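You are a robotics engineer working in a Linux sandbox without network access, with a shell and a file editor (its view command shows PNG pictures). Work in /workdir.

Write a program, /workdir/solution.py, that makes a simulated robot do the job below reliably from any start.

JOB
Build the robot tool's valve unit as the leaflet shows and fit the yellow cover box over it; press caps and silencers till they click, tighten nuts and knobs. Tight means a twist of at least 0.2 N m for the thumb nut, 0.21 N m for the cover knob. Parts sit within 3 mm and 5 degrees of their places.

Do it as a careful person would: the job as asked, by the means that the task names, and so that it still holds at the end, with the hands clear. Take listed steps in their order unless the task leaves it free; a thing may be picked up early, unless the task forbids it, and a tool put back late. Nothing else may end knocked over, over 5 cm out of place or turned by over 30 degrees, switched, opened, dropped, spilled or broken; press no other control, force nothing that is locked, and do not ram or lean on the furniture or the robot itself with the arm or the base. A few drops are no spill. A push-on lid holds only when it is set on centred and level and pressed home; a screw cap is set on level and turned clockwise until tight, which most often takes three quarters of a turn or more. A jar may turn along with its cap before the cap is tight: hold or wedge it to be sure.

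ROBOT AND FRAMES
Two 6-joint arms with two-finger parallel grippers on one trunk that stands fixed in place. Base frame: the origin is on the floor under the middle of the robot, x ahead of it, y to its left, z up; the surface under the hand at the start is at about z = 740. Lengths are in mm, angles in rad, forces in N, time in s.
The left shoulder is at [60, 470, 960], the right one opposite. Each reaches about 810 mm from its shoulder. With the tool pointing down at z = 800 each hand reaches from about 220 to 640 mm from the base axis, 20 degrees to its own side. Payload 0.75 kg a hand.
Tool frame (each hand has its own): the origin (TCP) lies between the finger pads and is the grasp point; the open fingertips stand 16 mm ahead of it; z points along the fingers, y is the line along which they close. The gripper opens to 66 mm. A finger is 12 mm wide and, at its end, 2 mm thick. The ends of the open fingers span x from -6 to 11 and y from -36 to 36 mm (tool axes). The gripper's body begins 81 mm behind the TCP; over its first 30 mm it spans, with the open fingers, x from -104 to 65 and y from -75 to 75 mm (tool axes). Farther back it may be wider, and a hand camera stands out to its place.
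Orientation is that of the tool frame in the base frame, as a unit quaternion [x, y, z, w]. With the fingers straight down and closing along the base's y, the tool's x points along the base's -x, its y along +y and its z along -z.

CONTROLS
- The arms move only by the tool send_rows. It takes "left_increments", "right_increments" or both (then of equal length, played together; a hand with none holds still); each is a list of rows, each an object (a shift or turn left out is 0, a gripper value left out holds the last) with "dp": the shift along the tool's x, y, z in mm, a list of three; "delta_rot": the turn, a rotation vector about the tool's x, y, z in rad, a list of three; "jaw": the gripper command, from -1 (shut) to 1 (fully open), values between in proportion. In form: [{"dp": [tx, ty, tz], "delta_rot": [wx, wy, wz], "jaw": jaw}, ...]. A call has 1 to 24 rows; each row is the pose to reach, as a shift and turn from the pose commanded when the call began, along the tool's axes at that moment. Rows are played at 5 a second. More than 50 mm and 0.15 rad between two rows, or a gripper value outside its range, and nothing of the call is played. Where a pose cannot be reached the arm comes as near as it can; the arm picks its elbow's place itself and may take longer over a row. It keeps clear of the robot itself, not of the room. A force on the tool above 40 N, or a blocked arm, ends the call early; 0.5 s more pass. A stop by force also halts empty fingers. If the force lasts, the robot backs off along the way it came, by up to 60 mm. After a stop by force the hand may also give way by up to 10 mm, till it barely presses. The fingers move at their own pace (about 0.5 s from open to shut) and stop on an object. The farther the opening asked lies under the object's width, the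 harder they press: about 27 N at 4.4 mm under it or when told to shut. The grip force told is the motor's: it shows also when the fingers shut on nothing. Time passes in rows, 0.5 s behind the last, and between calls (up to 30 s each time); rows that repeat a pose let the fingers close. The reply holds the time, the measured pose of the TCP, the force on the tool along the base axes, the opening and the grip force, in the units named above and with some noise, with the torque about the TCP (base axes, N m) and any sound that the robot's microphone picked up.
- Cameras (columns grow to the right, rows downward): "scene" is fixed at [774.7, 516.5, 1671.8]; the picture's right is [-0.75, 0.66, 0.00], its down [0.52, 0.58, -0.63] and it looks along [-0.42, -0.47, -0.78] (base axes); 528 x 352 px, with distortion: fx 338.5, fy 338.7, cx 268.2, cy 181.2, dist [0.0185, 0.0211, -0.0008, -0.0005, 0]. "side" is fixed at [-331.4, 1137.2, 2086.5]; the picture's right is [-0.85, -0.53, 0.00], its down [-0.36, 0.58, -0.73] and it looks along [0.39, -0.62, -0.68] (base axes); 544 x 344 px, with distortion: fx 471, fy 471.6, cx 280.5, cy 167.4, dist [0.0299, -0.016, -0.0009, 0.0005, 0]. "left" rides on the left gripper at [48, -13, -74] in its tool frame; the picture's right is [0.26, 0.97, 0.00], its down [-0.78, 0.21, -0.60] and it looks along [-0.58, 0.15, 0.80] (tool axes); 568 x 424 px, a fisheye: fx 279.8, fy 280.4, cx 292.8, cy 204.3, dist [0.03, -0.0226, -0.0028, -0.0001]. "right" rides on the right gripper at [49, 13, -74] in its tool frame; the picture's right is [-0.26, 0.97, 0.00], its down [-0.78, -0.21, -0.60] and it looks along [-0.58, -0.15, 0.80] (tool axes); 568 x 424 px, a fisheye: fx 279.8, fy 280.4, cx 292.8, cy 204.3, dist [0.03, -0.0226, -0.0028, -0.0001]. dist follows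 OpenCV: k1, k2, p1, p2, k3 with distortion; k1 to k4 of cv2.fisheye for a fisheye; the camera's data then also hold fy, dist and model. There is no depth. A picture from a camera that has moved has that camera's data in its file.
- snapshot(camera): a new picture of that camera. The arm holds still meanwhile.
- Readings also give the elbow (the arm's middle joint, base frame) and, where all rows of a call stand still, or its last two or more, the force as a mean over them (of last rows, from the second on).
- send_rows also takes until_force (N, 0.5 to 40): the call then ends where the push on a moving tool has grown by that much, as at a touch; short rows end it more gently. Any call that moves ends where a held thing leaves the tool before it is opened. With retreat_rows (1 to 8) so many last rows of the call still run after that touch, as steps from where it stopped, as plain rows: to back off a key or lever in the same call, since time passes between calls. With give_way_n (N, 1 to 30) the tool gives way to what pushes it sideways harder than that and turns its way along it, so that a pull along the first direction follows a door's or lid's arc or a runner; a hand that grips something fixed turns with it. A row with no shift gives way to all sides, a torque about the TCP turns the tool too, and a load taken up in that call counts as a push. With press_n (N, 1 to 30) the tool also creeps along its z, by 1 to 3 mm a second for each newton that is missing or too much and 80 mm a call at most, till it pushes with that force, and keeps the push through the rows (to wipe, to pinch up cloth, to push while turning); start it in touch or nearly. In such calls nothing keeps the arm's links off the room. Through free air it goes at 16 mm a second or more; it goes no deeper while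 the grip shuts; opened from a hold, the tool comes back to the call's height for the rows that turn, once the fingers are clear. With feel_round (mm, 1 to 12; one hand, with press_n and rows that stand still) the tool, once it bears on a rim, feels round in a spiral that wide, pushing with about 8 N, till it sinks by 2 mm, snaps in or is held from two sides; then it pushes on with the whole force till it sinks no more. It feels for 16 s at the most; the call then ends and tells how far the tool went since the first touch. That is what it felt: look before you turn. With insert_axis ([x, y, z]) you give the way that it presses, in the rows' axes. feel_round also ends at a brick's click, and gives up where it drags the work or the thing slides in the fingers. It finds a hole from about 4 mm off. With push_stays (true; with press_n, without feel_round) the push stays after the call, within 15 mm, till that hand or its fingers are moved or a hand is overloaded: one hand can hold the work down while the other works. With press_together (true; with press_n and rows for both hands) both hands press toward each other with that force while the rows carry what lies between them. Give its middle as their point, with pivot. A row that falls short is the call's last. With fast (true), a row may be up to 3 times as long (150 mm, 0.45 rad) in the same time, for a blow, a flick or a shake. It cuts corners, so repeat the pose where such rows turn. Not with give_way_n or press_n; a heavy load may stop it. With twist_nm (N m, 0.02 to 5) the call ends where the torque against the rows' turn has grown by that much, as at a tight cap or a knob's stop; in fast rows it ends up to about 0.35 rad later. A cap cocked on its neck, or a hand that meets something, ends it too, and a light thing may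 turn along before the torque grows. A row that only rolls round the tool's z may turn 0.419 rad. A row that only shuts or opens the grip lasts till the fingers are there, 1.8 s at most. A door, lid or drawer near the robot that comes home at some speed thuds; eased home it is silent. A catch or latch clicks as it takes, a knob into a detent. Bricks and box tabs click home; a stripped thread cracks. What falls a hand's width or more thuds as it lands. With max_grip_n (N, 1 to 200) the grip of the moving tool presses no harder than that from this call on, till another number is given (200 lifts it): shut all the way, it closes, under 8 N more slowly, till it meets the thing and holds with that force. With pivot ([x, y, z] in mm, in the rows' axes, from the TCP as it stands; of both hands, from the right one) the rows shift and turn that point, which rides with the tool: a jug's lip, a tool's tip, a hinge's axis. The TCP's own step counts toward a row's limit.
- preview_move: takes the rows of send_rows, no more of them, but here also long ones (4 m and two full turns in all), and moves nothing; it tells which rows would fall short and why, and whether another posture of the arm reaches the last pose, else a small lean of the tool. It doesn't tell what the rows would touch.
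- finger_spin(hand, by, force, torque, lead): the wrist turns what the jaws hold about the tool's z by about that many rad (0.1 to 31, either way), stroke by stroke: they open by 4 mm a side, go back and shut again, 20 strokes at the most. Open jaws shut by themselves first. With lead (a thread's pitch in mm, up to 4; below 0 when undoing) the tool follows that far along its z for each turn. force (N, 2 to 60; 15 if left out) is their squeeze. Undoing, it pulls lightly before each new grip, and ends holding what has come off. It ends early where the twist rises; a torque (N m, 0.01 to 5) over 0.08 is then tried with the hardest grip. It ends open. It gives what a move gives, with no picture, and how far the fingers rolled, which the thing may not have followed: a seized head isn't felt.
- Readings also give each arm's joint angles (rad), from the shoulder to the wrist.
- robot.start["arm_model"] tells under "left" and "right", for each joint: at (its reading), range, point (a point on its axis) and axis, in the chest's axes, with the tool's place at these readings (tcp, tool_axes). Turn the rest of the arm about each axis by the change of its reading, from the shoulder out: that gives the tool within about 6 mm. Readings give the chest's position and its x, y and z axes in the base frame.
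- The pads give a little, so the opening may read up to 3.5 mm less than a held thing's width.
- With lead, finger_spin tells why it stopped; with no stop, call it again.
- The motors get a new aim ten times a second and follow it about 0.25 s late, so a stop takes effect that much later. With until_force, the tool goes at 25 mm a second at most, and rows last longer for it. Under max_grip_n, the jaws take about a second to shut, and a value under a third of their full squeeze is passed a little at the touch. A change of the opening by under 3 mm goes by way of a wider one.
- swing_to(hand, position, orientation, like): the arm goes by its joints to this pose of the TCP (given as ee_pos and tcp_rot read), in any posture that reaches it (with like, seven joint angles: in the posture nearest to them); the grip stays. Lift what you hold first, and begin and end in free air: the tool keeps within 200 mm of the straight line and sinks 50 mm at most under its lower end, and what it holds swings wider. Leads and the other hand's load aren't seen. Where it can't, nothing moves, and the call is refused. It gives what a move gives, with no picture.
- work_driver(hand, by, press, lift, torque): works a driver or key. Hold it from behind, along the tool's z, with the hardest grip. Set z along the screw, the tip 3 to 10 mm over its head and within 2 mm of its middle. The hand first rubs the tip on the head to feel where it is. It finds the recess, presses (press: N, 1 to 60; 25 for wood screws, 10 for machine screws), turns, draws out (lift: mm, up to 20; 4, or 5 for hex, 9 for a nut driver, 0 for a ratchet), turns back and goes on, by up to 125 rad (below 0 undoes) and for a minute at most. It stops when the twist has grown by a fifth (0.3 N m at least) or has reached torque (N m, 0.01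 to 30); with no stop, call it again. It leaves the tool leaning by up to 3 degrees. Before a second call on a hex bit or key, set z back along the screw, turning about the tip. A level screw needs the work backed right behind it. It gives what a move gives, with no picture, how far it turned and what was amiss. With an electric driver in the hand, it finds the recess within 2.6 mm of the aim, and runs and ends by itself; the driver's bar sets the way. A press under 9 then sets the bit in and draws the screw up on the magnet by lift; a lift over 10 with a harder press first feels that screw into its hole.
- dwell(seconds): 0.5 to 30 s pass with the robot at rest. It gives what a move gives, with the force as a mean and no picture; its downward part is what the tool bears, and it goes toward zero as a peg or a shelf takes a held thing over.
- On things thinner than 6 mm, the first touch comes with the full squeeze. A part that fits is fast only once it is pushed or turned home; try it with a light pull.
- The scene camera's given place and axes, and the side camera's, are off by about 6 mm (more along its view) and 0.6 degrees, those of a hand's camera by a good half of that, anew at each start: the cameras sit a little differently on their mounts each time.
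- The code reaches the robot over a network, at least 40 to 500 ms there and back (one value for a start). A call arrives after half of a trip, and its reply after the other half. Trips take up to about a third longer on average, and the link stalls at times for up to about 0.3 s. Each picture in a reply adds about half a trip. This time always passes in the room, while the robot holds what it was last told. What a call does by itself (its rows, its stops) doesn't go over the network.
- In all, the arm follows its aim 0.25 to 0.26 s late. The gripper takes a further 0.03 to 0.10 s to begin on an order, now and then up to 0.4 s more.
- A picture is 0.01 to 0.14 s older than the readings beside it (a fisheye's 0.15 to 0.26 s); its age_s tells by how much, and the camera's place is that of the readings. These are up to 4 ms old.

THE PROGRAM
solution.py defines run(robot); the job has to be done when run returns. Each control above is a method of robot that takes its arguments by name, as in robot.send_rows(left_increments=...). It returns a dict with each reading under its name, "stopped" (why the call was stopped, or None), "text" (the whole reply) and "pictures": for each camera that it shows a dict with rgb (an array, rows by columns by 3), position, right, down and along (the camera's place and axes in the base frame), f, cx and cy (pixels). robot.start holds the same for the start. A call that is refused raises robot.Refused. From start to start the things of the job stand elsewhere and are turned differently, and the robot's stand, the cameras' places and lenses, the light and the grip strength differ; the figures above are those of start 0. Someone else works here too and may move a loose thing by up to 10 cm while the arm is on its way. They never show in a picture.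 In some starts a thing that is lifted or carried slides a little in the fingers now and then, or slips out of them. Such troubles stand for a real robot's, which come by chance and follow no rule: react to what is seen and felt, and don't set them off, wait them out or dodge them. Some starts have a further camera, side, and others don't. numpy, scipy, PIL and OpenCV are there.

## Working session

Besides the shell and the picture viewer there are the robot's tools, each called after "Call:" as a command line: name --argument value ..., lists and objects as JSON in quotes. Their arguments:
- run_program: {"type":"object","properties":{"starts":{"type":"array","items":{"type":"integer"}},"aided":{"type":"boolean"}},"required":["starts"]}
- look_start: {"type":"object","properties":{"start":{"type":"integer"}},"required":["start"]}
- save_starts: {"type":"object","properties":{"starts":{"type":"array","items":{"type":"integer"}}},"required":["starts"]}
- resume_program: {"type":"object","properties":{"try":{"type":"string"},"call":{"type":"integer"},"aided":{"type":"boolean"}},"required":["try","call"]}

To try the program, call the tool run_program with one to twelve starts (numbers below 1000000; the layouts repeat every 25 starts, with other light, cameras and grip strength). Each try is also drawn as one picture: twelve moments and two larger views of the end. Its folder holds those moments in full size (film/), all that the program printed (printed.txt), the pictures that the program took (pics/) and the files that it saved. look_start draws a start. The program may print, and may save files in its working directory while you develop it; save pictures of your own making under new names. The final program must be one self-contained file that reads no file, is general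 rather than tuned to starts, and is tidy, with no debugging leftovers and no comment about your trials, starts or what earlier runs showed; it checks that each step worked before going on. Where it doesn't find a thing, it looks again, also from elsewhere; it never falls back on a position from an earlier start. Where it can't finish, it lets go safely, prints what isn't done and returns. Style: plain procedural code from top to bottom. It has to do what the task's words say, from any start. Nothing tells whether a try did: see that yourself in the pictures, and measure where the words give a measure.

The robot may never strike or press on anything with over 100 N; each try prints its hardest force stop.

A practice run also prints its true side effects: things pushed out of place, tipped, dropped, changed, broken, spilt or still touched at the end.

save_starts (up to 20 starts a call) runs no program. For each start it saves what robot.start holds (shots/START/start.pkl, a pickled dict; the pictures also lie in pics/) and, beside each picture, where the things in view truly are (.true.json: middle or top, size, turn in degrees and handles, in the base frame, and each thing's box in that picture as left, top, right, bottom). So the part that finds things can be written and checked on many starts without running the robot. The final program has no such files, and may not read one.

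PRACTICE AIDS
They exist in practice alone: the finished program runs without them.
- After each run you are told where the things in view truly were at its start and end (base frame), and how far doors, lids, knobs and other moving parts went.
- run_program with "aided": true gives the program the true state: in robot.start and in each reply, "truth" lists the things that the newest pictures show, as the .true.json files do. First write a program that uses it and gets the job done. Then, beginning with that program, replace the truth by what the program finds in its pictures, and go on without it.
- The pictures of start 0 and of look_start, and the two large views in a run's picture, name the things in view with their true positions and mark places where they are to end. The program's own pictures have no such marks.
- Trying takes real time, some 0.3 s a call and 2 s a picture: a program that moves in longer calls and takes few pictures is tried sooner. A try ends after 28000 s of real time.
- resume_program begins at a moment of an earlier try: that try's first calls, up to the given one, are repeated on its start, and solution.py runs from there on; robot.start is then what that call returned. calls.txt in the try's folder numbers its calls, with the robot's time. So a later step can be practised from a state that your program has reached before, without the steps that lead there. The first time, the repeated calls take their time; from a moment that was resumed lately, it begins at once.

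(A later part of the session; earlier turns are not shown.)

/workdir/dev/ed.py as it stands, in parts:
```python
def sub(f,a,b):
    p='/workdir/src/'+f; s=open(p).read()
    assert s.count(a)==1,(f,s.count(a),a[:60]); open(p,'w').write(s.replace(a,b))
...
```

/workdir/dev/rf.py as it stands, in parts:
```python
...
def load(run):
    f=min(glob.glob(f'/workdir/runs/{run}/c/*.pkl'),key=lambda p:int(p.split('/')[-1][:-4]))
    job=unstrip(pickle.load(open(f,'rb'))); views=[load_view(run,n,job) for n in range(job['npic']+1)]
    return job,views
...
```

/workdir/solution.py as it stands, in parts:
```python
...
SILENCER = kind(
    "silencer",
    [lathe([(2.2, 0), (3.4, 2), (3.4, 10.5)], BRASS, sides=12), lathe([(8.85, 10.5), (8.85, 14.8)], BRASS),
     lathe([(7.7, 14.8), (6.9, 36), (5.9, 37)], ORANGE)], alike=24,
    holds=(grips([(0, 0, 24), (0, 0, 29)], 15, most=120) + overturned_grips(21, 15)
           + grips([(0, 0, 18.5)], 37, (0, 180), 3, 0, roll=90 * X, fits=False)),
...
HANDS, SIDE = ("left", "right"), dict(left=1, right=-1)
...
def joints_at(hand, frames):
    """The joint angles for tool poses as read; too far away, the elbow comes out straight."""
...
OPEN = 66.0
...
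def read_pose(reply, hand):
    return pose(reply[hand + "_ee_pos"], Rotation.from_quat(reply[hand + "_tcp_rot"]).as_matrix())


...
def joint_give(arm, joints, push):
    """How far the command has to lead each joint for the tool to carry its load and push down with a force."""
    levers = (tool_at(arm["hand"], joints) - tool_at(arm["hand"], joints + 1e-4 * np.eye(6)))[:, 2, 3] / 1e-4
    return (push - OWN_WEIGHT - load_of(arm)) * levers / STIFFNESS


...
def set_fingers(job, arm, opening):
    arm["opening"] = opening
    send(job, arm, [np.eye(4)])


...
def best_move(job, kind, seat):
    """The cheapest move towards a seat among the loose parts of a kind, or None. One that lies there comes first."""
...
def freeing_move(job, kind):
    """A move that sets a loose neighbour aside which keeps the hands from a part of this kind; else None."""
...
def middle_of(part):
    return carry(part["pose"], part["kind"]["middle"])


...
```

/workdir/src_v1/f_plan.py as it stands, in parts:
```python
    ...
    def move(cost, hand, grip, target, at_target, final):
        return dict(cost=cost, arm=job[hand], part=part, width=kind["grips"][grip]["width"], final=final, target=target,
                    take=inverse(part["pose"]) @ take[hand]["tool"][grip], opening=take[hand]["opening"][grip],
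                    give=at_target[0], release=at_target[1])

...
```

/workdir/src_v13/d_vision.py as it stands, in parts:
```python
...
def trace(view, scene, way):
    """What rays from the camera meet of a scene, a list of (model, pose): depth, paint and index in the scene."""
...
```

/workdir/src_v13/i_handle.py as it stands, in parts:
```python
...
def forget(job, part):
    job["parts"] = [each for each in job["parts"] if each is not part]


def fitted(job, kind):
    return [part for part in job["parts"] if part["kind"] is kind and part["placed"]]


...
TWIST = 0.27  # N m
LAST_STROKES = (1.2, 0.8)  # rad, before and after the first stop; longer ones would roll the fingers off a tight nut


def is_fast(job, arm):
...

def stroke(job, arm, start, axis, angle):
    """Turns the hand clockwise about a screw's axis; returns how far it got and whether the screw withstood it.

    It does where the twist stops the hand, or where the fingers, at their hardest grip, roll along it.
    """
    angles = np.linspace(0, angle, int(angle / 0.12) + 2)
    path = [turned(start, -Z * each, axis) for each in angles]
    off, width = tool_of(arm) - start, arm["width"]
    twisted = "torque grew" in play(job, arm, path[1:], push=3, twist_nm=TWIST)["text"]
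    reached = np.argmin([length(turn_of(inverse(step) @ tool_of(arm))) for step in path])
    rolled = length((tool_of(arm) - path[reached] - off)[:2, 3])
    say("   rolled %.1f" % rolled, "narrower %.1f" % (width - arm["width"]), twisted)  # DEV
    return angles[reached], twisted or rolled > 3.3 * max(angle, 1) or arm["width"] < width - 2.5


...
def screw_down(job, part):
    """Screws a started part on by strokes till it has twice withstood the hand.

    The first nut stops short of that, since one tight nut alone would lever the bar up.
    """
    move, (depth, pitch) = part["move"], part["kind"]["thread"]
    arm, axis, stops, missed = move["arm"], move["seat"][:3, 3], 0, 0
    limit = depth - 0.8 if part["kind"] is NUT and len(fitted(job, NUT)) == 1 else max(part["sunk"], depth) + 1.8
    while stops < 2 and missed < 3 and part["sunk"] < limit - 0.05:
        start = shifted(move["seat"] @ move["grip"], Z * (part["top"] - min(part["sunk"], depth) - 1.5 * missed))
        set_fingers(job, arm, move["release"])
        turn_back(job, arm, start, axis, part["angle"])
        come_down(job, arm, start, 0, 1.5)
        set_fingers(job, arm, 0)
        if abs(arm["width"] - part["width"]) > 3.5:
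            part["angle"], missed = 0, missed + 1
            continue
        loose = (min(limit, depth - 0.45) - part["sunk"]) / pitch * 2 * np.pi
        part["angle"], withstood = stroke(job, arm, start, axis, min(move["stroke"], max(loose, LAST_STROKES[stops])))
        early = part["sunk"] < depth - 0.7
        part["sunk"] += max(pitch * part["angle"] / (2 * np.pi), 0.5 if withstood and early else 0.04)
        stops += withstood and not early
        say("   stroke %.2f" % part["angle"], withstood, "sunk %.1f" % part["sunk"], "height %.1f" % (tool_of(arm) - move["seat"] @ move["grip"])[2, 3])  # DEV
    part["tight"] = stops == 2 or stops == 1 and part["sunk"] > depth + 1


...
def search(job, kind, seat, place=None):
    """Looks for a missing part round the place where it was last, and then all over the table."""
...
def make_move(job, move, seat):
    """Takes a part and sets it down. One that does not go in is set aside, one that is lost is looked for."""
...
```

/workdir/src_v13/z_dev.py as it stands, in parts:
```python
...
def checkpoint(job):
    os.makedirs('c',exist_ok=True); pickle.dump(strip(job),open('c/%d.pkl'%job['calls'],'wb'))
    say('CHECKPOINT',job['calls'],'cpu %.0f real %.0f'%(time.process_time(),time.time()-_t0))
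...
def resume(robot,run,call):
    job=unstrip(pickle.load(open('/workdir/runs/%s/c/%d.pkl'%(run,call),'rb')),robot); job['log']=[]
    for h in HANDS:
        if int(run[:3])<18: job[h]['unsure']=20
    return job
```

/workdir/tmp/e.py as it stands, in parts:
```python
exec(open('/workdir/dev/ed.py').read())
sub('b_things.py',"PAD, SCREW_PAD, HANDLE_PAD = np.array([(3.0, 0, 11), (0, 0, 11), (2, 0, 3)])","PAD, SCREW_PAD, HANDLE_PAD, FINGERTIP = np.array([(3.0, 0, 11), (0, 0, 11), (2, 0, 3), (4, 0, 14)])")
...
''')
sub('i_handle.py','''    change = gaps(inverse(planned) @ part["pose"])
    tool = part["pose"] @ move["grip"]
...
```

```bash
cd /workdir && sed -n 656,775p runs/044_start799/trace.txt | grep -v "^   fit" | cut -c1-175 | awk 'NR<28 || NR>68'; python - <<'EOF'
for r in ('044','043'):
    L=[l.split() for l in open('runs/%s_start799/calls.txt'%r)]; L=[l for l in L if l and l[0].isdigit()]
    t=0; seg=[]
    for l in L:
        d=float(l[1])-t; t=float(l[1])
        if l[3]=='snapshot':
            if len(seg)>40: print(r,l[0],' '.join(seg))
            seg=[]
        else: seg.append('%.1f'%d)
EOF
```

```text
== plan thumb nut right cost 2.7 final w 26 tilt 8>8 [ 317. -245.  740.] [ 417. -126.  824.] 42.0 36.0 stroke 315
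  #438 t=911 l 24 travel/travel [ 288.   500.6 1010.9] off [-2.   0.6  0.9] 0.4 deg F [9. 1. 2.] Tz 0.06 w 35.7 g 0.0   
  #439 t=912 l  1 travel/travel [ 287.6  500.6 1010.6] off [-2.4  0.6  0.6] 0.3 deg F [10.  1.  1.] Tz 0.05 w 35.7 g 0.1   
  #440 t=916 r 17 pick/travel [ 316.5 -244.2  795. ] off [-1.4 -1.   0.1] 0.6 deg F [2. 0. 5.] Tz -0.03 w 65.9 g 0.1   
  #441 picture 74 right
   support 2.88 2331.0
  #442 t=918 r  5 pick/come_down [ 318.5 -242.   780.8] off [ 1.4  0.9 -0.1] 0.4 deg F [1. 1. 5.] Tz 0.04 w 42.0 g 0.0   
  #443 t=919 r  4 pick/come_down [ 316.7 -243.8  780.4] off [-0.5 -1.  -0.5] 0.2 deg F [1. 0. 5.] Tz -0.02 w 42.0 g 0.0   
  #444 t=921 r  3 make_move/pick [ 318.9 -241.5  760.2] off [1.7 1.3 0.3] 0.7 deg F [2. 2. 5.] Tz -0.05 w 42.0 g 0.1   
  #445 t=922 r  1 make_move/pick [ 318.6 -242.2  759.8] off [ 1.5  0.6 -0.2] 0.1 deg F [-6. -6.  2.] Tz -0.01 w 42.0 g 0.0   
  #446 t=923 r  1 ke_move/pick/set_fingers [ 318.7 -241.9  759.5] off [ 1.6  0.9 -0.5] 0.1 deg F [-4. -4.  2.] Tz -0.01 w 22.9 g 31.9   
  #447 t=924 r  3 pick/rise [ 319.2 -241.1  788.8] off [ 0.5  0.8 -0.6] 0.2 deg F [-0.  1. -9.] Tz 0.05 w 22.9 g 32.1   
  #448 t=929 r 24 put/travel [ 404.5 -141.9  877.6] off [ -9.4 -15.6   2.6] 18.6 deg F [-8. -8.  0.] Tz -0.08 w 22.9 g 31.6   
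  #449 t=931 r  4 put/travel [ 416.4 -126.1  876. ] off [2.5 0.3 1. ] 0.4 deg F [-6. -6.  2.] Tz -0.07 w 22.9 g 32.0   
  #450 t=932 r  2 put/seat_part [ 412.6 -127.1  862.8] off [-1.3 -0.8 -0.3] 0.3 deg F [2. 1. 4.] Tz 0.05 w 22.9 g 32.0   
  #451 picture 75 right
   fixture 0.85 313 [-0.59 -0.48 -1.75  0.03  0.06  0.02] [0.44 0.34 0.33 0.09 0.14 0.07]
  #452 t=934 r  4 seat_part/come_down [ 412.3 -126.8  852.3] off [-1.3  0.3 -0.2] 0.1 deg F [0. 0. 5.] Tz -0.06 w 22.9 g 32.0   
  #453 t=935 r  4 seat_part/come_down [ 412.7 -127.6  852. ] off [-0.8 -0.5 -0.5] 0.4 deg F [0. 1. 6.] Tz -0.06 w 22.9 g 31.6   
  #454 t=937 r  4 start_thread/lower [ 414.2 -125.5  848.9] off [0.6 1.6 1.9] 0.4 deg F [-3. -4.  8.] Tz 0.05 w 22.9 g 31.8   
   left [0.58 1.55 7.3 ]
  #455 t=942 r 24 start_thread/stroke [ 418.4 -123.7  848.4] off [ 3.4  4.7 -0.5] 150.9 deg F [14. 13. -0.] Tz 0.12 w 22.9 g 31.8 {'twist_nm': 0.27}  
  #456 t=947 r 22 start_thread/stroke [ 415.2 -127.   848. ] off [ 0.2  1.4 -0.9] 0.4 deg F [13. 13. -2.] Tz 0.06 w 23.3 g 31.4 {'twist_nm': 0.27}  
   rolled 0.4 narrower -0.4 False
  #457 t=948 r  3 start_thread/is_fast [ 415.3 -127.2  848.9] off [ 0.1 -0.2 -2.1] 0.2 deg F [ -3.  -4. -23.] Tz -0.1 w 23.3 g 31.8   
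   pulled up by 0.9 with 23
  #458 t=949 r  1 seat_part/start_thread [ 415.3 -127.2  848.9] off [ 0. -0. -0.] 0.1 deg F [-5. -4. -4.] Tz -0.02 w 22.9 g 31.7   
   rolled 1.0 narrower 0.2 False
   stroke 5.50 False sunk 5.2 height 1.5
  #492 t=1055 r  1 t/screw_down/set_fingers [ 415.1 -127.3  843.8] off [-0.1  0.  -1.3] 0.2 deg F [-5. -4. -1.] Tz -0.03 w 36.1 g 0.1   
  #493 t=1059 r 17 screw_down/turn_back [ 415.1 -126.4  847.4] off [ 0.7  0.1 -0.8] 0.5 deg F [11. 10. -4.] Tz 0.01 w 36.1 g 0.2 {'fast': True}  
  #494 t=1060 r  4 screw_down/come_down [ 413.7 -126.3  845.4] off [-0.7  0.2  1.2] 0.6 deg F [2. 2. 4.] Tz -0.02 w 36.1 g 0.0   
  #495 t=1061 r  1 t/screw_down/set_fingers [ 413.5 -125.9  845.2] off [-0.9  0.6  1. ] 0.6 deg F [-3. -4.  4.] Tz -0.02 w 23.1 g 31.6   
  #496 t=1067 r 21 screw_down/stroke [ 418.3 -122.5  844.6] off [1.5 2.4 0.3] 0.8 deg F [-8. -8.  3.] Tz 0.09 w 23.1 g 31.5 {'twist_nm': 0.27}  
   rolled 3.0 narrower 0.0 False
   stroke 2.51 False sunk 5.6 height 2.4
  #497 t=1068 r  1 t/screw_down/set_fingers [ 417.  -123.8  841.6] off [ 0.2  1.  -2.7] 0.1 deg F [-8. -7.  1.] Tz 0.0 w 35.9 g 0.1   
  #498 t=1071 r  8 screw_down/turn_back [ 414.3 -126.2  846.8] off [-0.1  0.2 -1. ] 0.1 deg F [11. 10. -4.] Tz 0.04 w 35.9 g 0.1 {'fast': True}  
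  #499 t=1072 r  4 screw_down/come_down [ 414.7 -125.1  847.3] off [0.3 1.3 3.5] 0.4 deg F [1. 2. 4.] Tz -0.05 w 35.9 g 0.1   
  #500 t=1074 r  4 screw_down/come_down [ 413.8 -127.2  844.9] off [-0.7 -0.8  1.1] 0.4 deg F [1. 1. 6.] Tz -0.04 w 35.9 g 0.2   
  #501 t=1075 r  1 t/screw_down/set_fingers [ 412.9 -126.   844.8] off [-1.6  0.4  1. ] 0.3 deg F [-2. -1.  6.] Tz -0.03 w 23.3 g 32.2   
  #502 t=1078 r 11 screw_down/stroke [ 414.2 -121.8  844.4] off [-0.8  3.   0.6] 0.7 deg F [-9. -8.  4.] Tz 0.07 w 23.3 g 31.7 {'twist_nm': 0.27}  
   rolled 2.7 narrower 0.0 False
   stroke 1.20 False sunk 5.8 height 2.3
  #503 t=1080 r  1 t/screw_down/set_fingers [ 414.5 -122.   844.5] off [-0.5  2.9  0.6] 0.5 deg F [5. 4. 1.] Tz -0.11 w 36.2 g 0.0   
  #504 t=1082 r  5 screw_down/turn_back [ 414.1 -126.8  845.4] off [-0.3 -0.4 -2.2] 0.4 deg F [11. 11. -3.] Tz 0.04 w 36.2 g 0.1 {'fast': True}  
  #505 t=1083 r  4 screw_down/come_down [ 413.9 -125.   845.3] off [-0.5  1.5  1.6] 0.8 deg F [0. 1. 6.] Tz -0.04 w 36.2 g 0.0   
  #506 t=1084 r  4 screw_down/come_down [ 414.3 -125.2  844.2] off [-0.1  1.2  0.5] 0.4 deg F [-0. -1.  3.] Tz 0.02 w 36.2 g 0.1   
  #507 t=1086 r  1 t/screw_down/set_fingers [ 414.3 -125.2  843.9] off [-0.1  1.2  0.2] 0.4 deg F [-2. -2.  3.] Tz -0.05 w 24.8 g 32.9   
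  #508 t=1088 r 11 screw_down/stroke [ 414.7 -123.1  843.6] off [-0.3  1.8 -0.1] 1.9 deg F [-6. -7.  1.] Tz 0.28 w 24.9 g 31.8 {'twist_nm': 0.27}  
   rolled 0.6 narrower -0.1 False
   stroke 1.20 False sunk 6.0 height 1.4
  #509 t=1090 r  1 t/screw_down/set_fingers [ 414.4 -123.9  843.7] off [-0.5  1.   0. ] 1.5 deg F [-6. -6. -1.] Tz 0.01 w 35.7 g 0.1   
  #510 t=1092 r  5 screw_down/turn_back [ 413.9 -126.8  846.1] off [-0.6 -0.4 -1.4] 0.3 deg F [11. 11. -4.] Tz 0.02 w 35.7 g 0.0 {'fast': True}  
  #511 t=1093 r  4 screw_down/come_down [ 414.7 -126.   845.4] off [0.2 0.5 1.9] 0.5 deg F [0. 1. 5.] Tz -0.06 w 35.7 g 0.0   
  #512 t=1094 r  1 t/screw_down/set_fingers [ 414.4 -125.4  845.1] off [-0.1  1.   1.6] 0.6 deg F [2. 2. 6.] Tz -0.12 w 23.2 g 32.1   
  #513 t=1096 r 11 screw_down/stroke [ 414.7 -124.6  845. ] off [-0.3  0.2  1.5] 51.5 deg F [-2. -3. -0.] Tz -0.04 w 23.2 g 32.1 {'twist_nm': 0.27} stopped in row 4 (right han
   rolled 0.5 narrower 0.0 True
   stroke 0.33 True sunk 6.1 height 2.8
  #514 t=1097 r  1 t/screw_down/set_fingers [ 415.2 -124.2  844.6] off [0.2 0.6 1.1] 52.3 deg F [5. 6. 1.] Tz -0.06 w 36.1 g 0.1   
  #515 t=1098 r  2 screw_down/turn_back [ 416.1 -125.1  855.1] off [1.7 1.4 7.7] 1.5 deg F [10. 11. -4.] Tz 0.07 w 36.1 g 0.2 {'fast': True}  
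  #516 t=1100 r  5 screw_down/come_down [ 415.7 -124.5  850.2] off [1.3 2.  6.8] 1.1 deg F [1. 0. 5.] Tz -0.05 w 36.1 g 0.0   
  #517 t=1102 r  4 screw_down/come_down [ 415.7 -124.5  846.9] off [1.3 2.  3.5] 0.5 deg F [1. 1. 5.] Tz -0.04 w 36.1 g 0.1   
  #518 t=1103 r  4 screw_down/come_down [ 415.2 -126.7  846.1] off [ 0.8 -0.2  2.7] 0.2 deg F [-3. -2.  4.] Tz -0.03 w 36.1 g 0.1   
  #519 t=1104 r  4 screw_down/come_down [ 414.5 -126.1  844.6] off [0.1 0.4 1.2] 0.6 deg F [-3. -2.  3.] Tz -0.04 w 36.1 g 0.1   
  #520 t=1106 r  1 t/screw_down/set_fingers [ 414.3 -125.5  844.1] off [-0.1  1.   0.7] 0.5 deg F [3. 2. 5.] Tz -0.07 w 24.7 g 32.1   
  #521 t=1107 r  7 screw_down/stroke [ 415.8 -124.7  843.5] off [1.2 0.6 0.1] 23.8 deg F [6. 6. 4.] Tz -0.22 w 23.0 g 31.6 {'twist_nm': 0.27} stopped in row 5 (right hand): th
   rolled 1.5 narrower 1.7 True
   stroke 0.34 True sunk 6.1 height 1.3
  #522 t=1109 r  1 put/let_go/set_fingers [ 414.7 -123.9  843.6] off [0.2 1.4 0.2] 24.9 deg F [-3. -1. -1.] Tz 0.05 w 36.1 g 0.0   
  #523 t=1110 r  3 let_go/rise [ 415.9 -120.9  886.4] off [1.1 3.  7.8] 1.4 deg F [ 2.  2. -7.] Tz 0.0 w 36.1 g 0.1   
  #524 t=1116 r 24 travel/travel [ 335.9 -471.8 1008.9] off [45.9 28.2 -1.1] 25.3 deg F [10.  0.  2.] Tz 0.04 w 36.1 g 0.0   
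  #525 t=1117 r  5 travel/travel [ 293.6 -501.5 1010.9] off [ 3.6 -1.5  0.9] 1.2 deg F [ 9. -1.  0.] Tz 0.0 w 36.1 g 0.0   
  #526 t=1123 l 24 tighten/travel [411.8  22.2 896.3] off [-1.2 -2.8 16.1] 0.6 deg F [ 1. -1.  5.] Tz 0.06 w 35.7 g 0.1   
  #527 t=1124 l  2 tighten/travel [411.1  23.4 881.7] off [-1.9 -1.7  1.4] 0.7 deg F [ 1. -2.  4.] Tz 0.03 w 35.7 g 0.0   
044 441 1.9 1.4 7.5 1.3 0.9 1.0 2.5 1.5 1.5 1.0 6.0 1.0 2.7 1.5 1.5 1.1 5.9 1.1 2.5 1.5 1.0 6.3 1.4 2.5 1.7 1.0 5.5 1.1 2.5 1.5 1.5 1.1 5.5 1.0 2.5 1.5 1.1 6.2 1.1 2.5 1.5 1.5 1.0 6.7 1.1 2.5 1.5 1.0 5.5 1.1 2.5 1.5 1.5 1.1 6.0 1.1 2.5 1.5 1.0 5.9 1.1 2.4 1.5 1.1 3.5 1.0 1.3 6.1 0.9 4.2
044 578 1.7 1.5 1.5 5.4 5.1 1.3 0.9 1.1 4.1 1.4 1.5 1.1 5.9 5.1 1.9 4.2 1.5 1.1 6.7 5.1 1.9 4.0 1.5 1.5 1.1 6.2 5.1 1.1 4.1 1.5 1.1 6.6 5.2 2.0 4.0 1.5 1.5 1.0 6.3 5.1 2.2 4.1 1.5 1.0 5.8 1.4 2.3 1.4 1.5 1.1 3.0 2.2 1.7 1.4 1.5 1.1 2.9 1.5 1.7 1.5 1.0 2.0 1.1 1.1 1.6 1.5 1.5 1.5 1.0 1.8 1.5 1.3 5.6 1.6 5.5 1.1 1.8 0.8 1.1 1.5 1.1 4.4 1.1 2.3 1.5 1.1 3.6 1.1 1.7 1.5 1.1 4.0 1.4 1.7 1.5 1.4 1.5 1.1 4.4 1.1 1.7 1.4 1.5 1.6 1.4 1.5 1.1 4.9 1.4 1.7 1.4 1.5 1.1 1.6 1.0 1.1 1.6 1.5 1.5 1.5 1.5 1.0 1.8 1.1 1.3 5.9
044 937 1.8 1.5 1.5 1.5 1.5 1.2 4.3 1.3 0.9 1.5 2.0 1.5 1.1 5.3 1.5 2.1 1.5 1.0 4.3 1.1 2.1 1.5 1.1 5.1 1.1 2.1 1.4 1.1 5.5 1.0 2.1 1.5 1.5 1.0 4.3 1.1 2.2 1.5 1.5 1.1 4.4 1.1 2.2 1.5 1.5 1.5 1.5 1.4 1.1 4.4 1.1 2.1 1.7 1.5 1.0 4.3 1.1 2.1 1.5 1.1 4.3 1.4 2.1 1.5 1.0 4.3 1.0 2.1 1.5 1.5 1.1 4.6 1.4 2.1 1.5 1.5 1.4 1.3 5.5 1.1 2.3 1.5 1.1 4.3 1.1 2.0 1.5 1.5 1.0 5.9 1.1 2.1 1.5 1.4 1.5 1.1 5.1 1.1 2.0 1.6 1.5 1.4 1.5 1.5 1.1 5.5 1.1 2.0 1.5 1.5 1.6 1.0 2.9 1.1 1.7 1.4 1.1 2.9 1.1 1.7 1.5 1.0 1.2 1.0 1.1 1.7 1.5 1.4 1.6 1.5 1.0 1.1 1.4 1.3 10.0 3.9
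043 407 6.6 1.9 0.8 1.1 1.5 1.0 5.5 5.2 1.1 4.1 1.4 1.5 1.1 5.5 5.3 1.1 4.0 1.5 1.5 1.7 1.6 1.5 1.1 5.5 5.0 1.1 4.1 1.5 1.5 1.0 5.5 5.1 1.0 4.1 1.5 1.5 1.1 5.5 5.0 1.1 4.1 1.5 1.5 1.5 1.5 1.5 1.1 5.5 5.0 1.4 4.2 1.4 1.5 1.1 3.0 1.0 1.3 5.8 4.4
043 503 1.6 1.5 1.6 1.5 5.6 5.0 1.3 0.9 1.8 4.1 1.4 1.6 1.5 1.1 6.3 5.1 1.9 4.1 1.5 1.1 6.2 5.1 1.1 4.1 1.5 1.5 1.0 6.7 5.1 1.1 4.0 1.5 1.1 7.8 5.1 1.9 4.1 1.5 1.4 1.1 6.4 5.1 1.9 4.2 1.4 1.5 1.1 8.1 1.1 2.2 1.5 1.1 3.8 1.1 1.5 1.6 1.5 1.4 1.5 1.1 2.8 1.1 1.2 5.7 1.7 5.6 1.1 1.7 1.5 0.8 1.1 1.5 1.5 1.5 1.1 2.2 1.1 1.3 1.8 1.4 1.1 3.3 1.1 1.4 6.8 0.9
043 837 1.8 1.5 1.4 1.5 1.5 5.2 1.2 1.0 1.0 2.1 1.4 1.5 1.7 1.1 4.3 1.0 2.1 1.4 1.5 1.5 1.4 1.2 4.7 1.3 2.1 1.4 1.5 1.5 1.5 1.5 1.1 5.1 1.4 2.1 1.4 1.5 1.5 1.1 4.2 1.1 2.3 1.5 1.6 1.3 4.3 1.0 2.3 1.5 1.1 4.3 1.0 2.1 1.6 1.5 1.4 1.5 4.4 1.4 2.0 1.5 1.5 1.6 1.5 1.5 1.1 4.4 1.4 2.3 1.5 1.5 1.5 1.1 5.1 1.1 2.0 1.5 1.5 1.4 1.5 1.1 4.2 1.1 2.0 1.5 1.5 1.6 1.6 1.1 4.3 1.0 2.1 1.5 1.0 4.7 1.1 2.1 1.4 1.5 1.5 1.1 4.3 1.1 2.2 1.5 1.4 1.5 1.5 1.1 5.3 1.0 2.1 1.5 1.4 1.1 4.3 1.1 2.0 1.5 1.5 1.1 4.3 1.1 2.0 1.5 1.5 1.5 1.5 1.6 1.1 3.3 1.0 1.8 1.5 1.0 2.1 1.1 1.5 1.4 1.1 3.1 1.0 1.3 5.5 4.7
```

```bash
cd /workdir && cat dev/rf.py | head -40; python - <<'EOF'
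import cv2,numpy as np,pickle
ims=[pickle.load(open('runs/044_start795/v/%03d.pkl'%n,'rb'))['picture']['rgb'][:,:,::-1] for n in (25,26,27,30,31,33)]
cv2.imwrite('tmp/a.png',np.vstack([np.hstack(ims[:3]),np.hstack(ims[3:])]))
EOF
```

```text
# re-run the finding on a run's survey pictures
import sys,os,pickle,glob,time; sys.path.insert(0,'/workdir'); sys.path.insert(0,'/workdir/dev'); os.chdir('/workdir/tmp')
import solution as S
from solution import *
np.set_printoptions(precision=2,suppress=True,linewidth=200)
def load_view(run,n,job):
    d=pickle.load(open(f'/workdir/runs/{run}/v/{n:03d}.pkl','rb')); arm=job[d['hand']]
    v=make_view(d['picture'],tool_of(arm,d['joints'])@mount_of(arm),table_span(job),d['job'][d['hand']]['table'])
    v.update(joints=d['joints'],hand=d['hand'],width=d['width'],other_joints=d['job'][other_hand(d['hand'])]['joints'],k=n); return v
def load(run):
    f=min(glob.glob(f'/workdir/runs/{run}/c/*.pkl'),key=lambda p:int(p.split('/')[-1][:-4]))
    job=unstrip(pickle.load(open(f,'rb'))); views=[load_view(run,n,job) for n in range(job['npic']+1)]
    return job,views
def crops(views,p,R=30,K=3,most=12):
    from cam import tile
    ims=[]
    for v in views:
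        u=project(v,np.array(p,float))
        if in_picture(v,u,0):
            im=cv2.getRectSubPix(v['rgb'],(2*R,2*R),tuple(u.tolist())); im=cv2.resize((255*(im/255.)**.75).astype(np.uint8),None,fx=K,fy=K,interpolation=cv2.INTER_CUBIC)
            cv2.putText(im,str(v['k']),(4,16),0,.55,(255,255,0),2); ims.append(im)
    return ims[:most]
```

View /workdir/tmp/a.png

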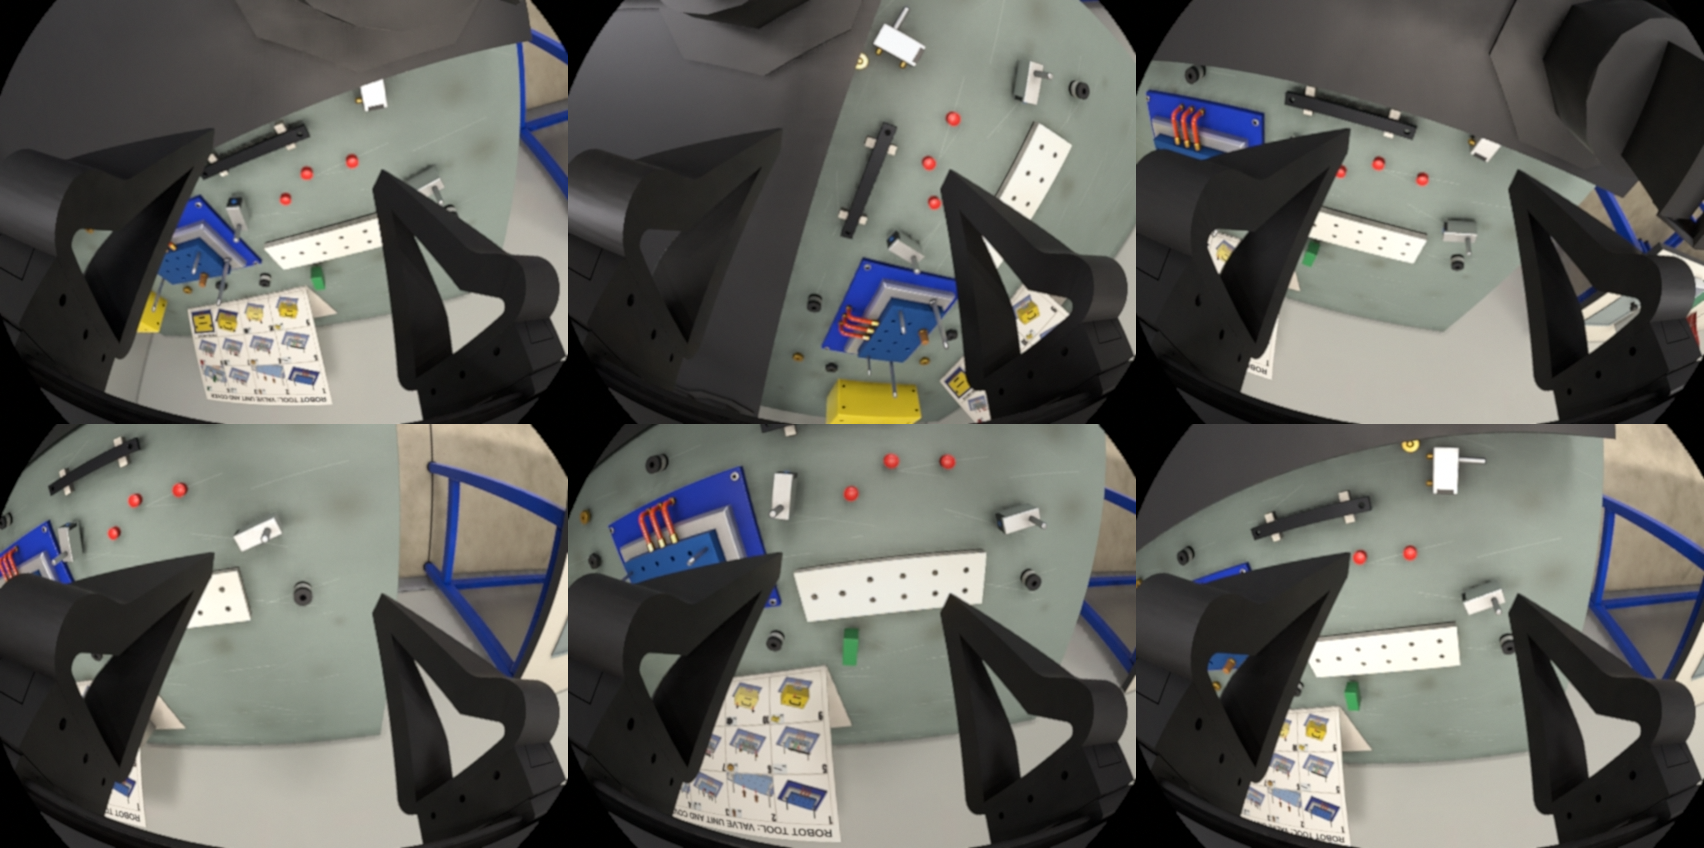

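```bash
cd /workdir && cat > dev/stops.py <<'EOF'
import sys,re,glob,numpy as np,collections
rows=[]; seqs=[]
for d in sorted(sum([glob.glob('/workdir/runs/%s*'%r) for r in sys.argv[1:]],[])):
    try: L=open(d+'/trace.txt').read().split('\n')
    except: continue
    name=''; seq=[]
    for i,l in enumerate(L):
        if l.startswith('== plan') or 'tighten/travel' in l or i==len(L)-1:
            if seq: seqs.append((d[-12:],name,seq))
            seq=[]
        if l.startswith('== plan'): name=l.split()[2]
        if l.startswith('   stroke'):
            r=L[i-1].split(); w=l.split()
            seq.append(dict(a=float(w[1]),st=w[2]=='True',sunk=float(w[4]),r=float(r[1]),n=float(r[3]),tw=r[-1]=='True',h=L[i-2].split()[2]))
for nm,depth in (('thumb',6.1),('knob',7.6)):
    S=[s for s in seqs if s[1]==nm]
    early=[x for s in S for x in s[2] if x['sunk']<depth-1.0]
    print(nm,'early strokes',len(early),'rad %.0f'%sum(x['a'] for x in early),'false tw',sum(x['tw'] for x in early),'false roll',sum(x['st'] and not x['tw'] for x in early))
    fin=[s for s in S if s[2][-1]['st']]
    print(' final sunk',sorted(collections.Counter(s[2][-1]['sunk'] for s in fin).items()))
    print(' final sunk, long strokes',sorted(collections.Counter(s[2][-1]['sunk'] for s in fin if s[2][0]['a']>4.5).items()))
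    free=[x['r'] for s in S for x in s[2] if not x['st'] and x['a']<1.3]
    print(' free short rolled pct',np.percentile(free,[50,90,97,100]),len(free))
    print(' last angle',sorted(collections.Counter((s[2][-1]['a'],s[2][-1]['tw']) for s in fin).items()))
    for s in S:
        q=s[2]; k=[i for i,x in enumerate(q) if x['st']]
        odd=k and (len(q)-k[0]!=2 or q[-1]['sunk']<depth-.25 or (not q[-1]['tw'] and q[-1]['n']<2.5) or q[-1]['a']>.75 and q[-1]['n']<2.5)
        if odd: print('  ',s[0],q[0]['h'],' '.join('[%s%.2f s%.1f r%.1f n%.1f]'%('T' if x['tw'] else 'R' if x['st'] else '-',x['a'],x['sunk'],x['r'],x['n']) for x in q[k[0]:][:6]))
EOF
python dev/stops.py 036 037 038 039 040 041 042 044
```

```text
thumb early strokes 1144 rad 4151 false tw 0 false roll 5
 final sunk [(5.7, 1), (6.0, 1), (6.1, 14), (6.2, 46), (6.3, 35), (6.4, 24), (6.5, 11), (6.6, 13), (6.7, 6), (6.8, 7), (6.9, 2), (7.0, 4), (7.1, 1), (7.3, 1)]
 final sunk, long strokes [(6.1, 6), (6.2, 10), (6.3, 11), (6.4, 2), (6.5, 2), (6.6, 4), (6.7, 2), (6.8, 2), (7.0, 2)]
 free short rolled pct [1.1   2.5   3.998 7.7  ] 535
 last angle [((0.0, True), 9), ((0.11, True), 19), ((0.22, True), 15), ((0.23, True), 12), ((0.33, False), 1), ((0.33, True), 17), ((0.34, True), 8), ((0.44, True), 9), ((0.46, True), 6), ((0.55, True), 11), ((0.57, True), 4), ((0.65, True), 12), ((0.69, True), 6), ((0.76, True), 6), ((0.8, False), 5), ((0.8, True), 1), ((0.87, True), 2), ((0.98, False), 1), ((0.98, True), 2), ((1.09, False), 2), ((1.09, True), 1), ((1.2, False), 17)]
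   036_start700 r [T0.98 s6.2 r2.8 n1.2] [T0.76 s6.3 r5.4 n1.2]
   036_start703 r [T0.55 s6.1 r1.0 n0.1] [R1.20 s6.3 r6.6 n1.7]
   036_start709 r [T0.65 s6.1 r1.0 n0.1] [-1.20 s6.3 r1.4 n1.3] [T0.33 s6.4 r0.2 n1.3]
   036_start722 r [T0.55 s6.4 r1.1 n1.6] [R1.20 s6.6 r6.4 n1.7]
   037_start713 r [T0.55 s6.2 r0.9 n2.1] [R1.20 s6.4 r4.7 n1.2]
   037_start716 l [R1.20 s6.2 r4.9 n1.3] [T0.87 s6.4 r8.7 n1.6]
   038_start724 r [T0.65 s6.5 r1.1 n0.0] [R1.20 s6.7 r5.6 n0.3]
   038_start728 r [T0.22 s6.1 r0.3 n0.0] [-1.20 s6.3 r2.1 n1.6] [-1.20 s6.5 r2.5 n1.7] [T0.55 s6.5 r2.0 n1.4]
   038_start734 r [T1.04 s5.8 r3.5 n0.4] [-1.20 s6.0 r0.5 n1.5] [-1.20 s6.2 r0.0 n0.0] [-1.20 s6.4 r0.7 n0.0] [-1.20 s6.6 r0.8 n1.3] [-1.20 s6.8 r1.0 n1.9]
   038_start737 l [T1.20 s6.2 r3.9 n0.0] [T1.09 s6.4 r9.1 n1.0]
   039_start742 r [R1.20 s6.3 r6.6 n2.3] [R1.20 s6.5 r7.4 n2.4]
   039_start742 l [R1.20 s6.4 r4.8 n1.6] [-1.20 s6.6 r3.4 n1.4] [T0.98 s6.8 r6.0 n1.9]
   039_start752 r [T0.44 s6.1 r1.0 n1.5] [R1.20 s6.3 r7.1 n2.3]
   039_start754 l [T0.33 s6.1 r0.3 n0.0] [T0.76 s6.2 r1.7 n1.1]
   039_start756 l [T0.98 s6.2 r0.6 n0.3] [T0.87 s6.3 r4.8 n0.2]
   039_start758 l [R0.82 s0.6 r8.0 n0.3] [-0.82 s0.8 r6.4 n0.6] [R0.82 s1.3 r8.1 n0.1] [-0.82 s1.4 r6.2 n0.7] [-0.82 s1.5 r7.7 n-0.5] [-0.82 s1.7 r6.2 n0.1]
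   040_start758 l [T0.44 s6.3 r1.6 n1.5] [R1.20 s6.5 r4.1 n0.8]
   040_start763 r [T0.65 s6.2 r1.2 n2.2] [R1.20 s6.4 r5.7 n0.8]
   040_start764 r [T0.76 s6.3 r5.3 n1.9] [T0.76 s6.5 r6.2 n1.7]
   040_start765 r [T0.11 s6.5 r0.6 n-0.4] [-1.20 s6.7 r3.8 n0.1] [R1.20 s6.9 r14.5 n24.5]
   040_start765 l [T0.48 s5.5 r0.9 n1.5] [R1.20 s5.7 r14.1 n15.3]
   040_start768 l [T0.76 s6.1 r1.4 n1.5] [T0.76 s6.3 r8.5 n1.0]
   040_start769 l [T0.87 s6.2 r0.8 n-0.4] [T0.76 s6.3 r3.7 n0.4]
   041_start763 r [T0.55 s6.2 r0.8 n1.2] [-0.80 s6.3 r0.6 n0.9] [T0.57 s6.4 r6.7 n0.7]
   041_start777 r [T0.55 s6.1 r2.1 n0.0] [-0.80 s6.2 r2.5 n1.0] [R0.80 s6.4 r3.7 n1.0]
   041_start783 r [T0.22 s6.5 r0.1 n0.0] [T0.80 s6.6 r4.0 n1.0]
   041_start783 l [R1.09 s6.4 r15.0 n23.7] [R0.80 s6.5 r7.4 n1.7]
   041_start788 r [R1.20 s5.9 r4.9 n0.2] [-0.80 s6.0 r2.4 n1.0] [T0.46 s6.1 r1.6 n0.6]
   042_start778 l [R0.65 s6.7 r15.8 n23.8] [-0.80 s6.8 r2.6 n-0.9] [R0.80 s7.0 r9.0 n5.9]
   042_start781 l [T0.65 s6.6 r3.0 n1.1] [-0.80 s6.7 r2.1 n0.7] [-0.80 s6.8 r3.0 n0.7] [-0.80 s6.9 r3.2 n1.0] [R0.80 s7.1 r9.5 n5.6]
   042_start787 l [T0.55 s6.1 r0.2 n0.0] [-0.80 s6.2 r1.7 n1.5] [T0.23 s6.3 r0.7 n-0.2]
knob early strokes 1542 rad 4297 false tw 0 false roll 2
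 final sunk [(7.5, 3), (7.6, 27), (7.7, 65), (7.8, 37), (7.9, 14), (8.0, 9), (8.1, 3), (8.4, 1), (8.7, 1), (8.8, 1)]
 final sunk, long strokes [(7.6, 13), (7.7, 43), (7.8, 19), (7.9, 1), (8.0, 2), (8.1, 2), (8.4, 1), (8.7, 1), (8.8, 1)]
 free short rolled pct [1.    2.09  2.857 3.8  ] 282
 last angle [((0.0, True), 18), ((0.11, True), 36), ((0.22, True), 16), ((0.23, True), 5), ((0.33, True), 23), ((0.34, True), 8), ((0.44, True), 19), ((0.46, True), 8), ((0.55, True), 13), ((0.57, True), 2), ((0.65, True), 6), ((0.69, True), 2), ((1.2, False), 5)]
   036_start712 r [R1.57 s0.8 r5.3 n0.1] [-1.57 s1.1 r2.7 n0.1] [-1.57 s1.4 r1.6 n0.6] [-1.57 s1.8 r0.5 n0.2] [-1.57 s2.1 r1.4 n0.7] [-1.57 s2.4 r3.6 n0.0]
   037_start714 r [T0.55 s7.7 r1.7 n2.1] [R1.20 s8.0 r6.1 n2.0]
   038_start731 r [T0.55 s7.7 r1.0 n1.8] [R1.20 s8.0 r7.3 n2.3]
   038_start738 r [R1.57 s4.6 r8.5 n0.0] [-1.57 s4.9 r2.1 n0.0] [-1.57 s5.2 r1.1 n1.3] [-1.57 s5.5 r4.6 n0.0] [-1.57 s5.8 r1.9 n0.0] [-1.57 s6.1 r1.9 n0.0]
   039_start756 r [T0.55 s7.7 r1.3 n1.9] [R1.20 s8.0 r7.0 n2.0]
   040_start762 r [T0.55 s7.7 r2.1 n1.4] [R1.20 s8.0 r7.5 n2.3]
   041_start763 r [T0.33 s7.7 r0.7 n-0.1] [-0.80 s7.9 r1.8 n-0.6] [T0.46 s7.9 r0.6 n0.1]
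   041_start773 r [T0.44 s7.7 r2.1 n2.1] [-0.80 s7.9 r2.3 n1.8] [T0.00 s7.9 r0.5 n-0.1]
   041_start783 l [T0.55 s7.7 r0.7 n1.6] [-0.80 s7.8 r2.2 n0.5] [T0.57 s7.9 r2.1 n1.3]
   042_start776 r [T0.55 s7.7 r1.9 n2.0] [-0.80 s7.9 r1.5 n0.4] [T0.11 s7.9 r1.5 n-0.6]
   042_start784 r [R1.20 s7.9 r4.0 n-0.1] [-0.80 s8.0 r0.7 n0.1] [-0.80 s8.2 r1.6 n0.7] [-0.80 s8.3 r1.2 n-0.1] [-0.80 s8.5 r1.2 n0.2] [-0.80 s8.7 r0.8 n0.2]
```

```bash
cd /workdir && python - <<'EOF'
exec(open('dev/ed.py').read())
sub('i_handle.py','''LAST_STROKES = (1.2, 0.8)  # rad, before and after the first stop; longer ones would roll the fingers off a tight nut
''','''LAST_STROKES = (1.2, 0.8)  # rad, before and after the first stop; longer ones would roll the fingers off a tight nut
ROLLING = (5.5, 3.3)  # mm a rad by which the hand strays where its fingers roll, before and after the first stop
''')
sub('i_handle.py','def stroke(job, arm, start, axis, angle):','def stroke(job, arm, start, axis, angle, rolling=ROLLING[0]):')
sub('i_handle.py','rolled > 3.3 * max(angle, 1)','rolled > rolling * max(angle, 1)')
sub('i_handle.py','''        part["angle"], withstood = stroke(job, arm, start, axis, min(move["stroke"], max(loose, LAST_STROKES[stops])))
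''','''        angle = min(move["stroke"], max(loose, LAST_STROKES[stops]))
        part["angle"], withstood = stroke(job, arm, start, axis, angle, ROLLING[stops])
''')
EOF
cat > tmp/tail795.py <<'EOF'

def run(robot):
    job=resume(robot,'044_start795',63)
    for h in HANDS:
        j=joints_at(h,read_pose(robot.start,h)) if h+'_ee_pos' in robot.start else job[h]['joints']
        job[h].update(joints=j,command=j,unsure=5.0,opening=66.,width=66.,held=None)
    job['calls']=0; job['npic']=-1
    set_fingers(job,job['left'],OPEN); job['left']['command']=job['left']['joints']+joint_give(job['left'],job['left']['joints'],0)
    part=[p for p in job['parts'] if p['kind'] is SILENCER and not p['placed']][0]
    forget(job,part); search(job,SILENCER,SILENCER['seats'][1],middle_of(part))
    for k in range(TRIES):
        if len(fitted(job,SILENCER))==2: break
        checkpoint(job)
        m=best_move(job,SILENCER,SILENCER['seats'][1]) or freeing_move(job,SILENCER)
        if not m: print('no move'); break
        make_move(job,m,m['part']['kind']['seats'][-1])
    print(len(fitted(job,SILENCER)))
EOF
ls runs/044_start795/c; python dev/build.py; (echo "TRIES=1"; cat tmp/tail795.py) >> solution.py
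```

```text
46.pkl
63.pkl
2301 lines
```

Call:
resume_program --try "043_start795" --call 74

```text
start 795: the program ran to its end; ended at 179 s after 33 calls; force stops 0; side effects: none; picture: runs/045_start795/film.png
truly, at the start (base frame, mm): air valve middle [329.0, 186.0, 774.0], turned -108.0 degrees; solenoid coil middle [484.0, 511.0, 752.0], turned 179.0 degrees; air valve middle [211.0, 417.0, 774.0], turned 90.0 degrees; solenoid coil middle [232.0, 13.0, 752.0], turned 128.0 degrees; air valve middle [385.0, 470.0, 774.0], turned 16.0 degrees; solenoid coil middle [547.0, 106.0, 752.0], turned -102.0 degrees; blanking block middle [567.0, 227.0, 758.0], turned 78.0 degrees; clamp bar middle [240.0, 260.0, 756.0], turned -90.0 degrees; yellow cover middle [482.0, -362.0, 815.0], turned 2.0 degrees; coil cap middle [310.0, 314.0, 746.0], turned -133.0 degrees; coil cap middle [344.0, 262.0, 746.0], turned 10.0 degrees; coil cap middle [315.0, 381.0, 746.0], turned -69.0 degrees; thumb nut middle [240.0, -197.0, 747.0], turned -92.0 degrees; exhaust silencer middle [197.0, 353.0, 759.0], turned 27.0 degrees; cover knob middle [538.0, -15.0, 749.0], turned 5.0 degrees; thumb nut middle [536.0, -133.0, 747.0], turned -23.0 degrees
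truly, at the end (base frame, mm): air valve middle [329.0, 186.0, 774.0], turned -108.0 degrees; solenoid coil middle [484.0, 511.0, 752.0], turned 179.0 degrees; air valve middle [211.0, 417.0, 774.0], turned 90.0 degrees; solenoid coil middle [232.0, 13.0, 752.0], turned 128.0 degrees; air valve middle [385.0, 470.0, 774.0], turned 16.0 degrees; solenoid coil middle [547.0, 106.0, 752.0], turned -102.0 degrees; blanking block middle [567.0, 227.0, 758.0], turned 78.0 degrees; clamp bar middle [240.0, 260.0, 756.0], turned -90.0 degrees; yellow cover middle [482.0, -362.0, 815.0], turned 2.0 degrees; coil cap middle [310.0, 314.0, 746.0], turned -133.0 degrees; coil cap middle [344.0, 262.0, 746.0], turned 10.0 degrees; coil cap middle [315.0, 381.0, 746.0], turned -69.0 degrees; thumb nut middle [240.0, -197.0, 747.0], turned -92.0 degrees; exhaust silencer middle [218.0, -68.0, 749.0], turned 124.0 degrees; cover knob middle [538.0, -15.0, 749.0], turned 5.0 degrees; thumb nut middle [536.0, -133.0, 747.0], turned -23.0 degrees
1
```

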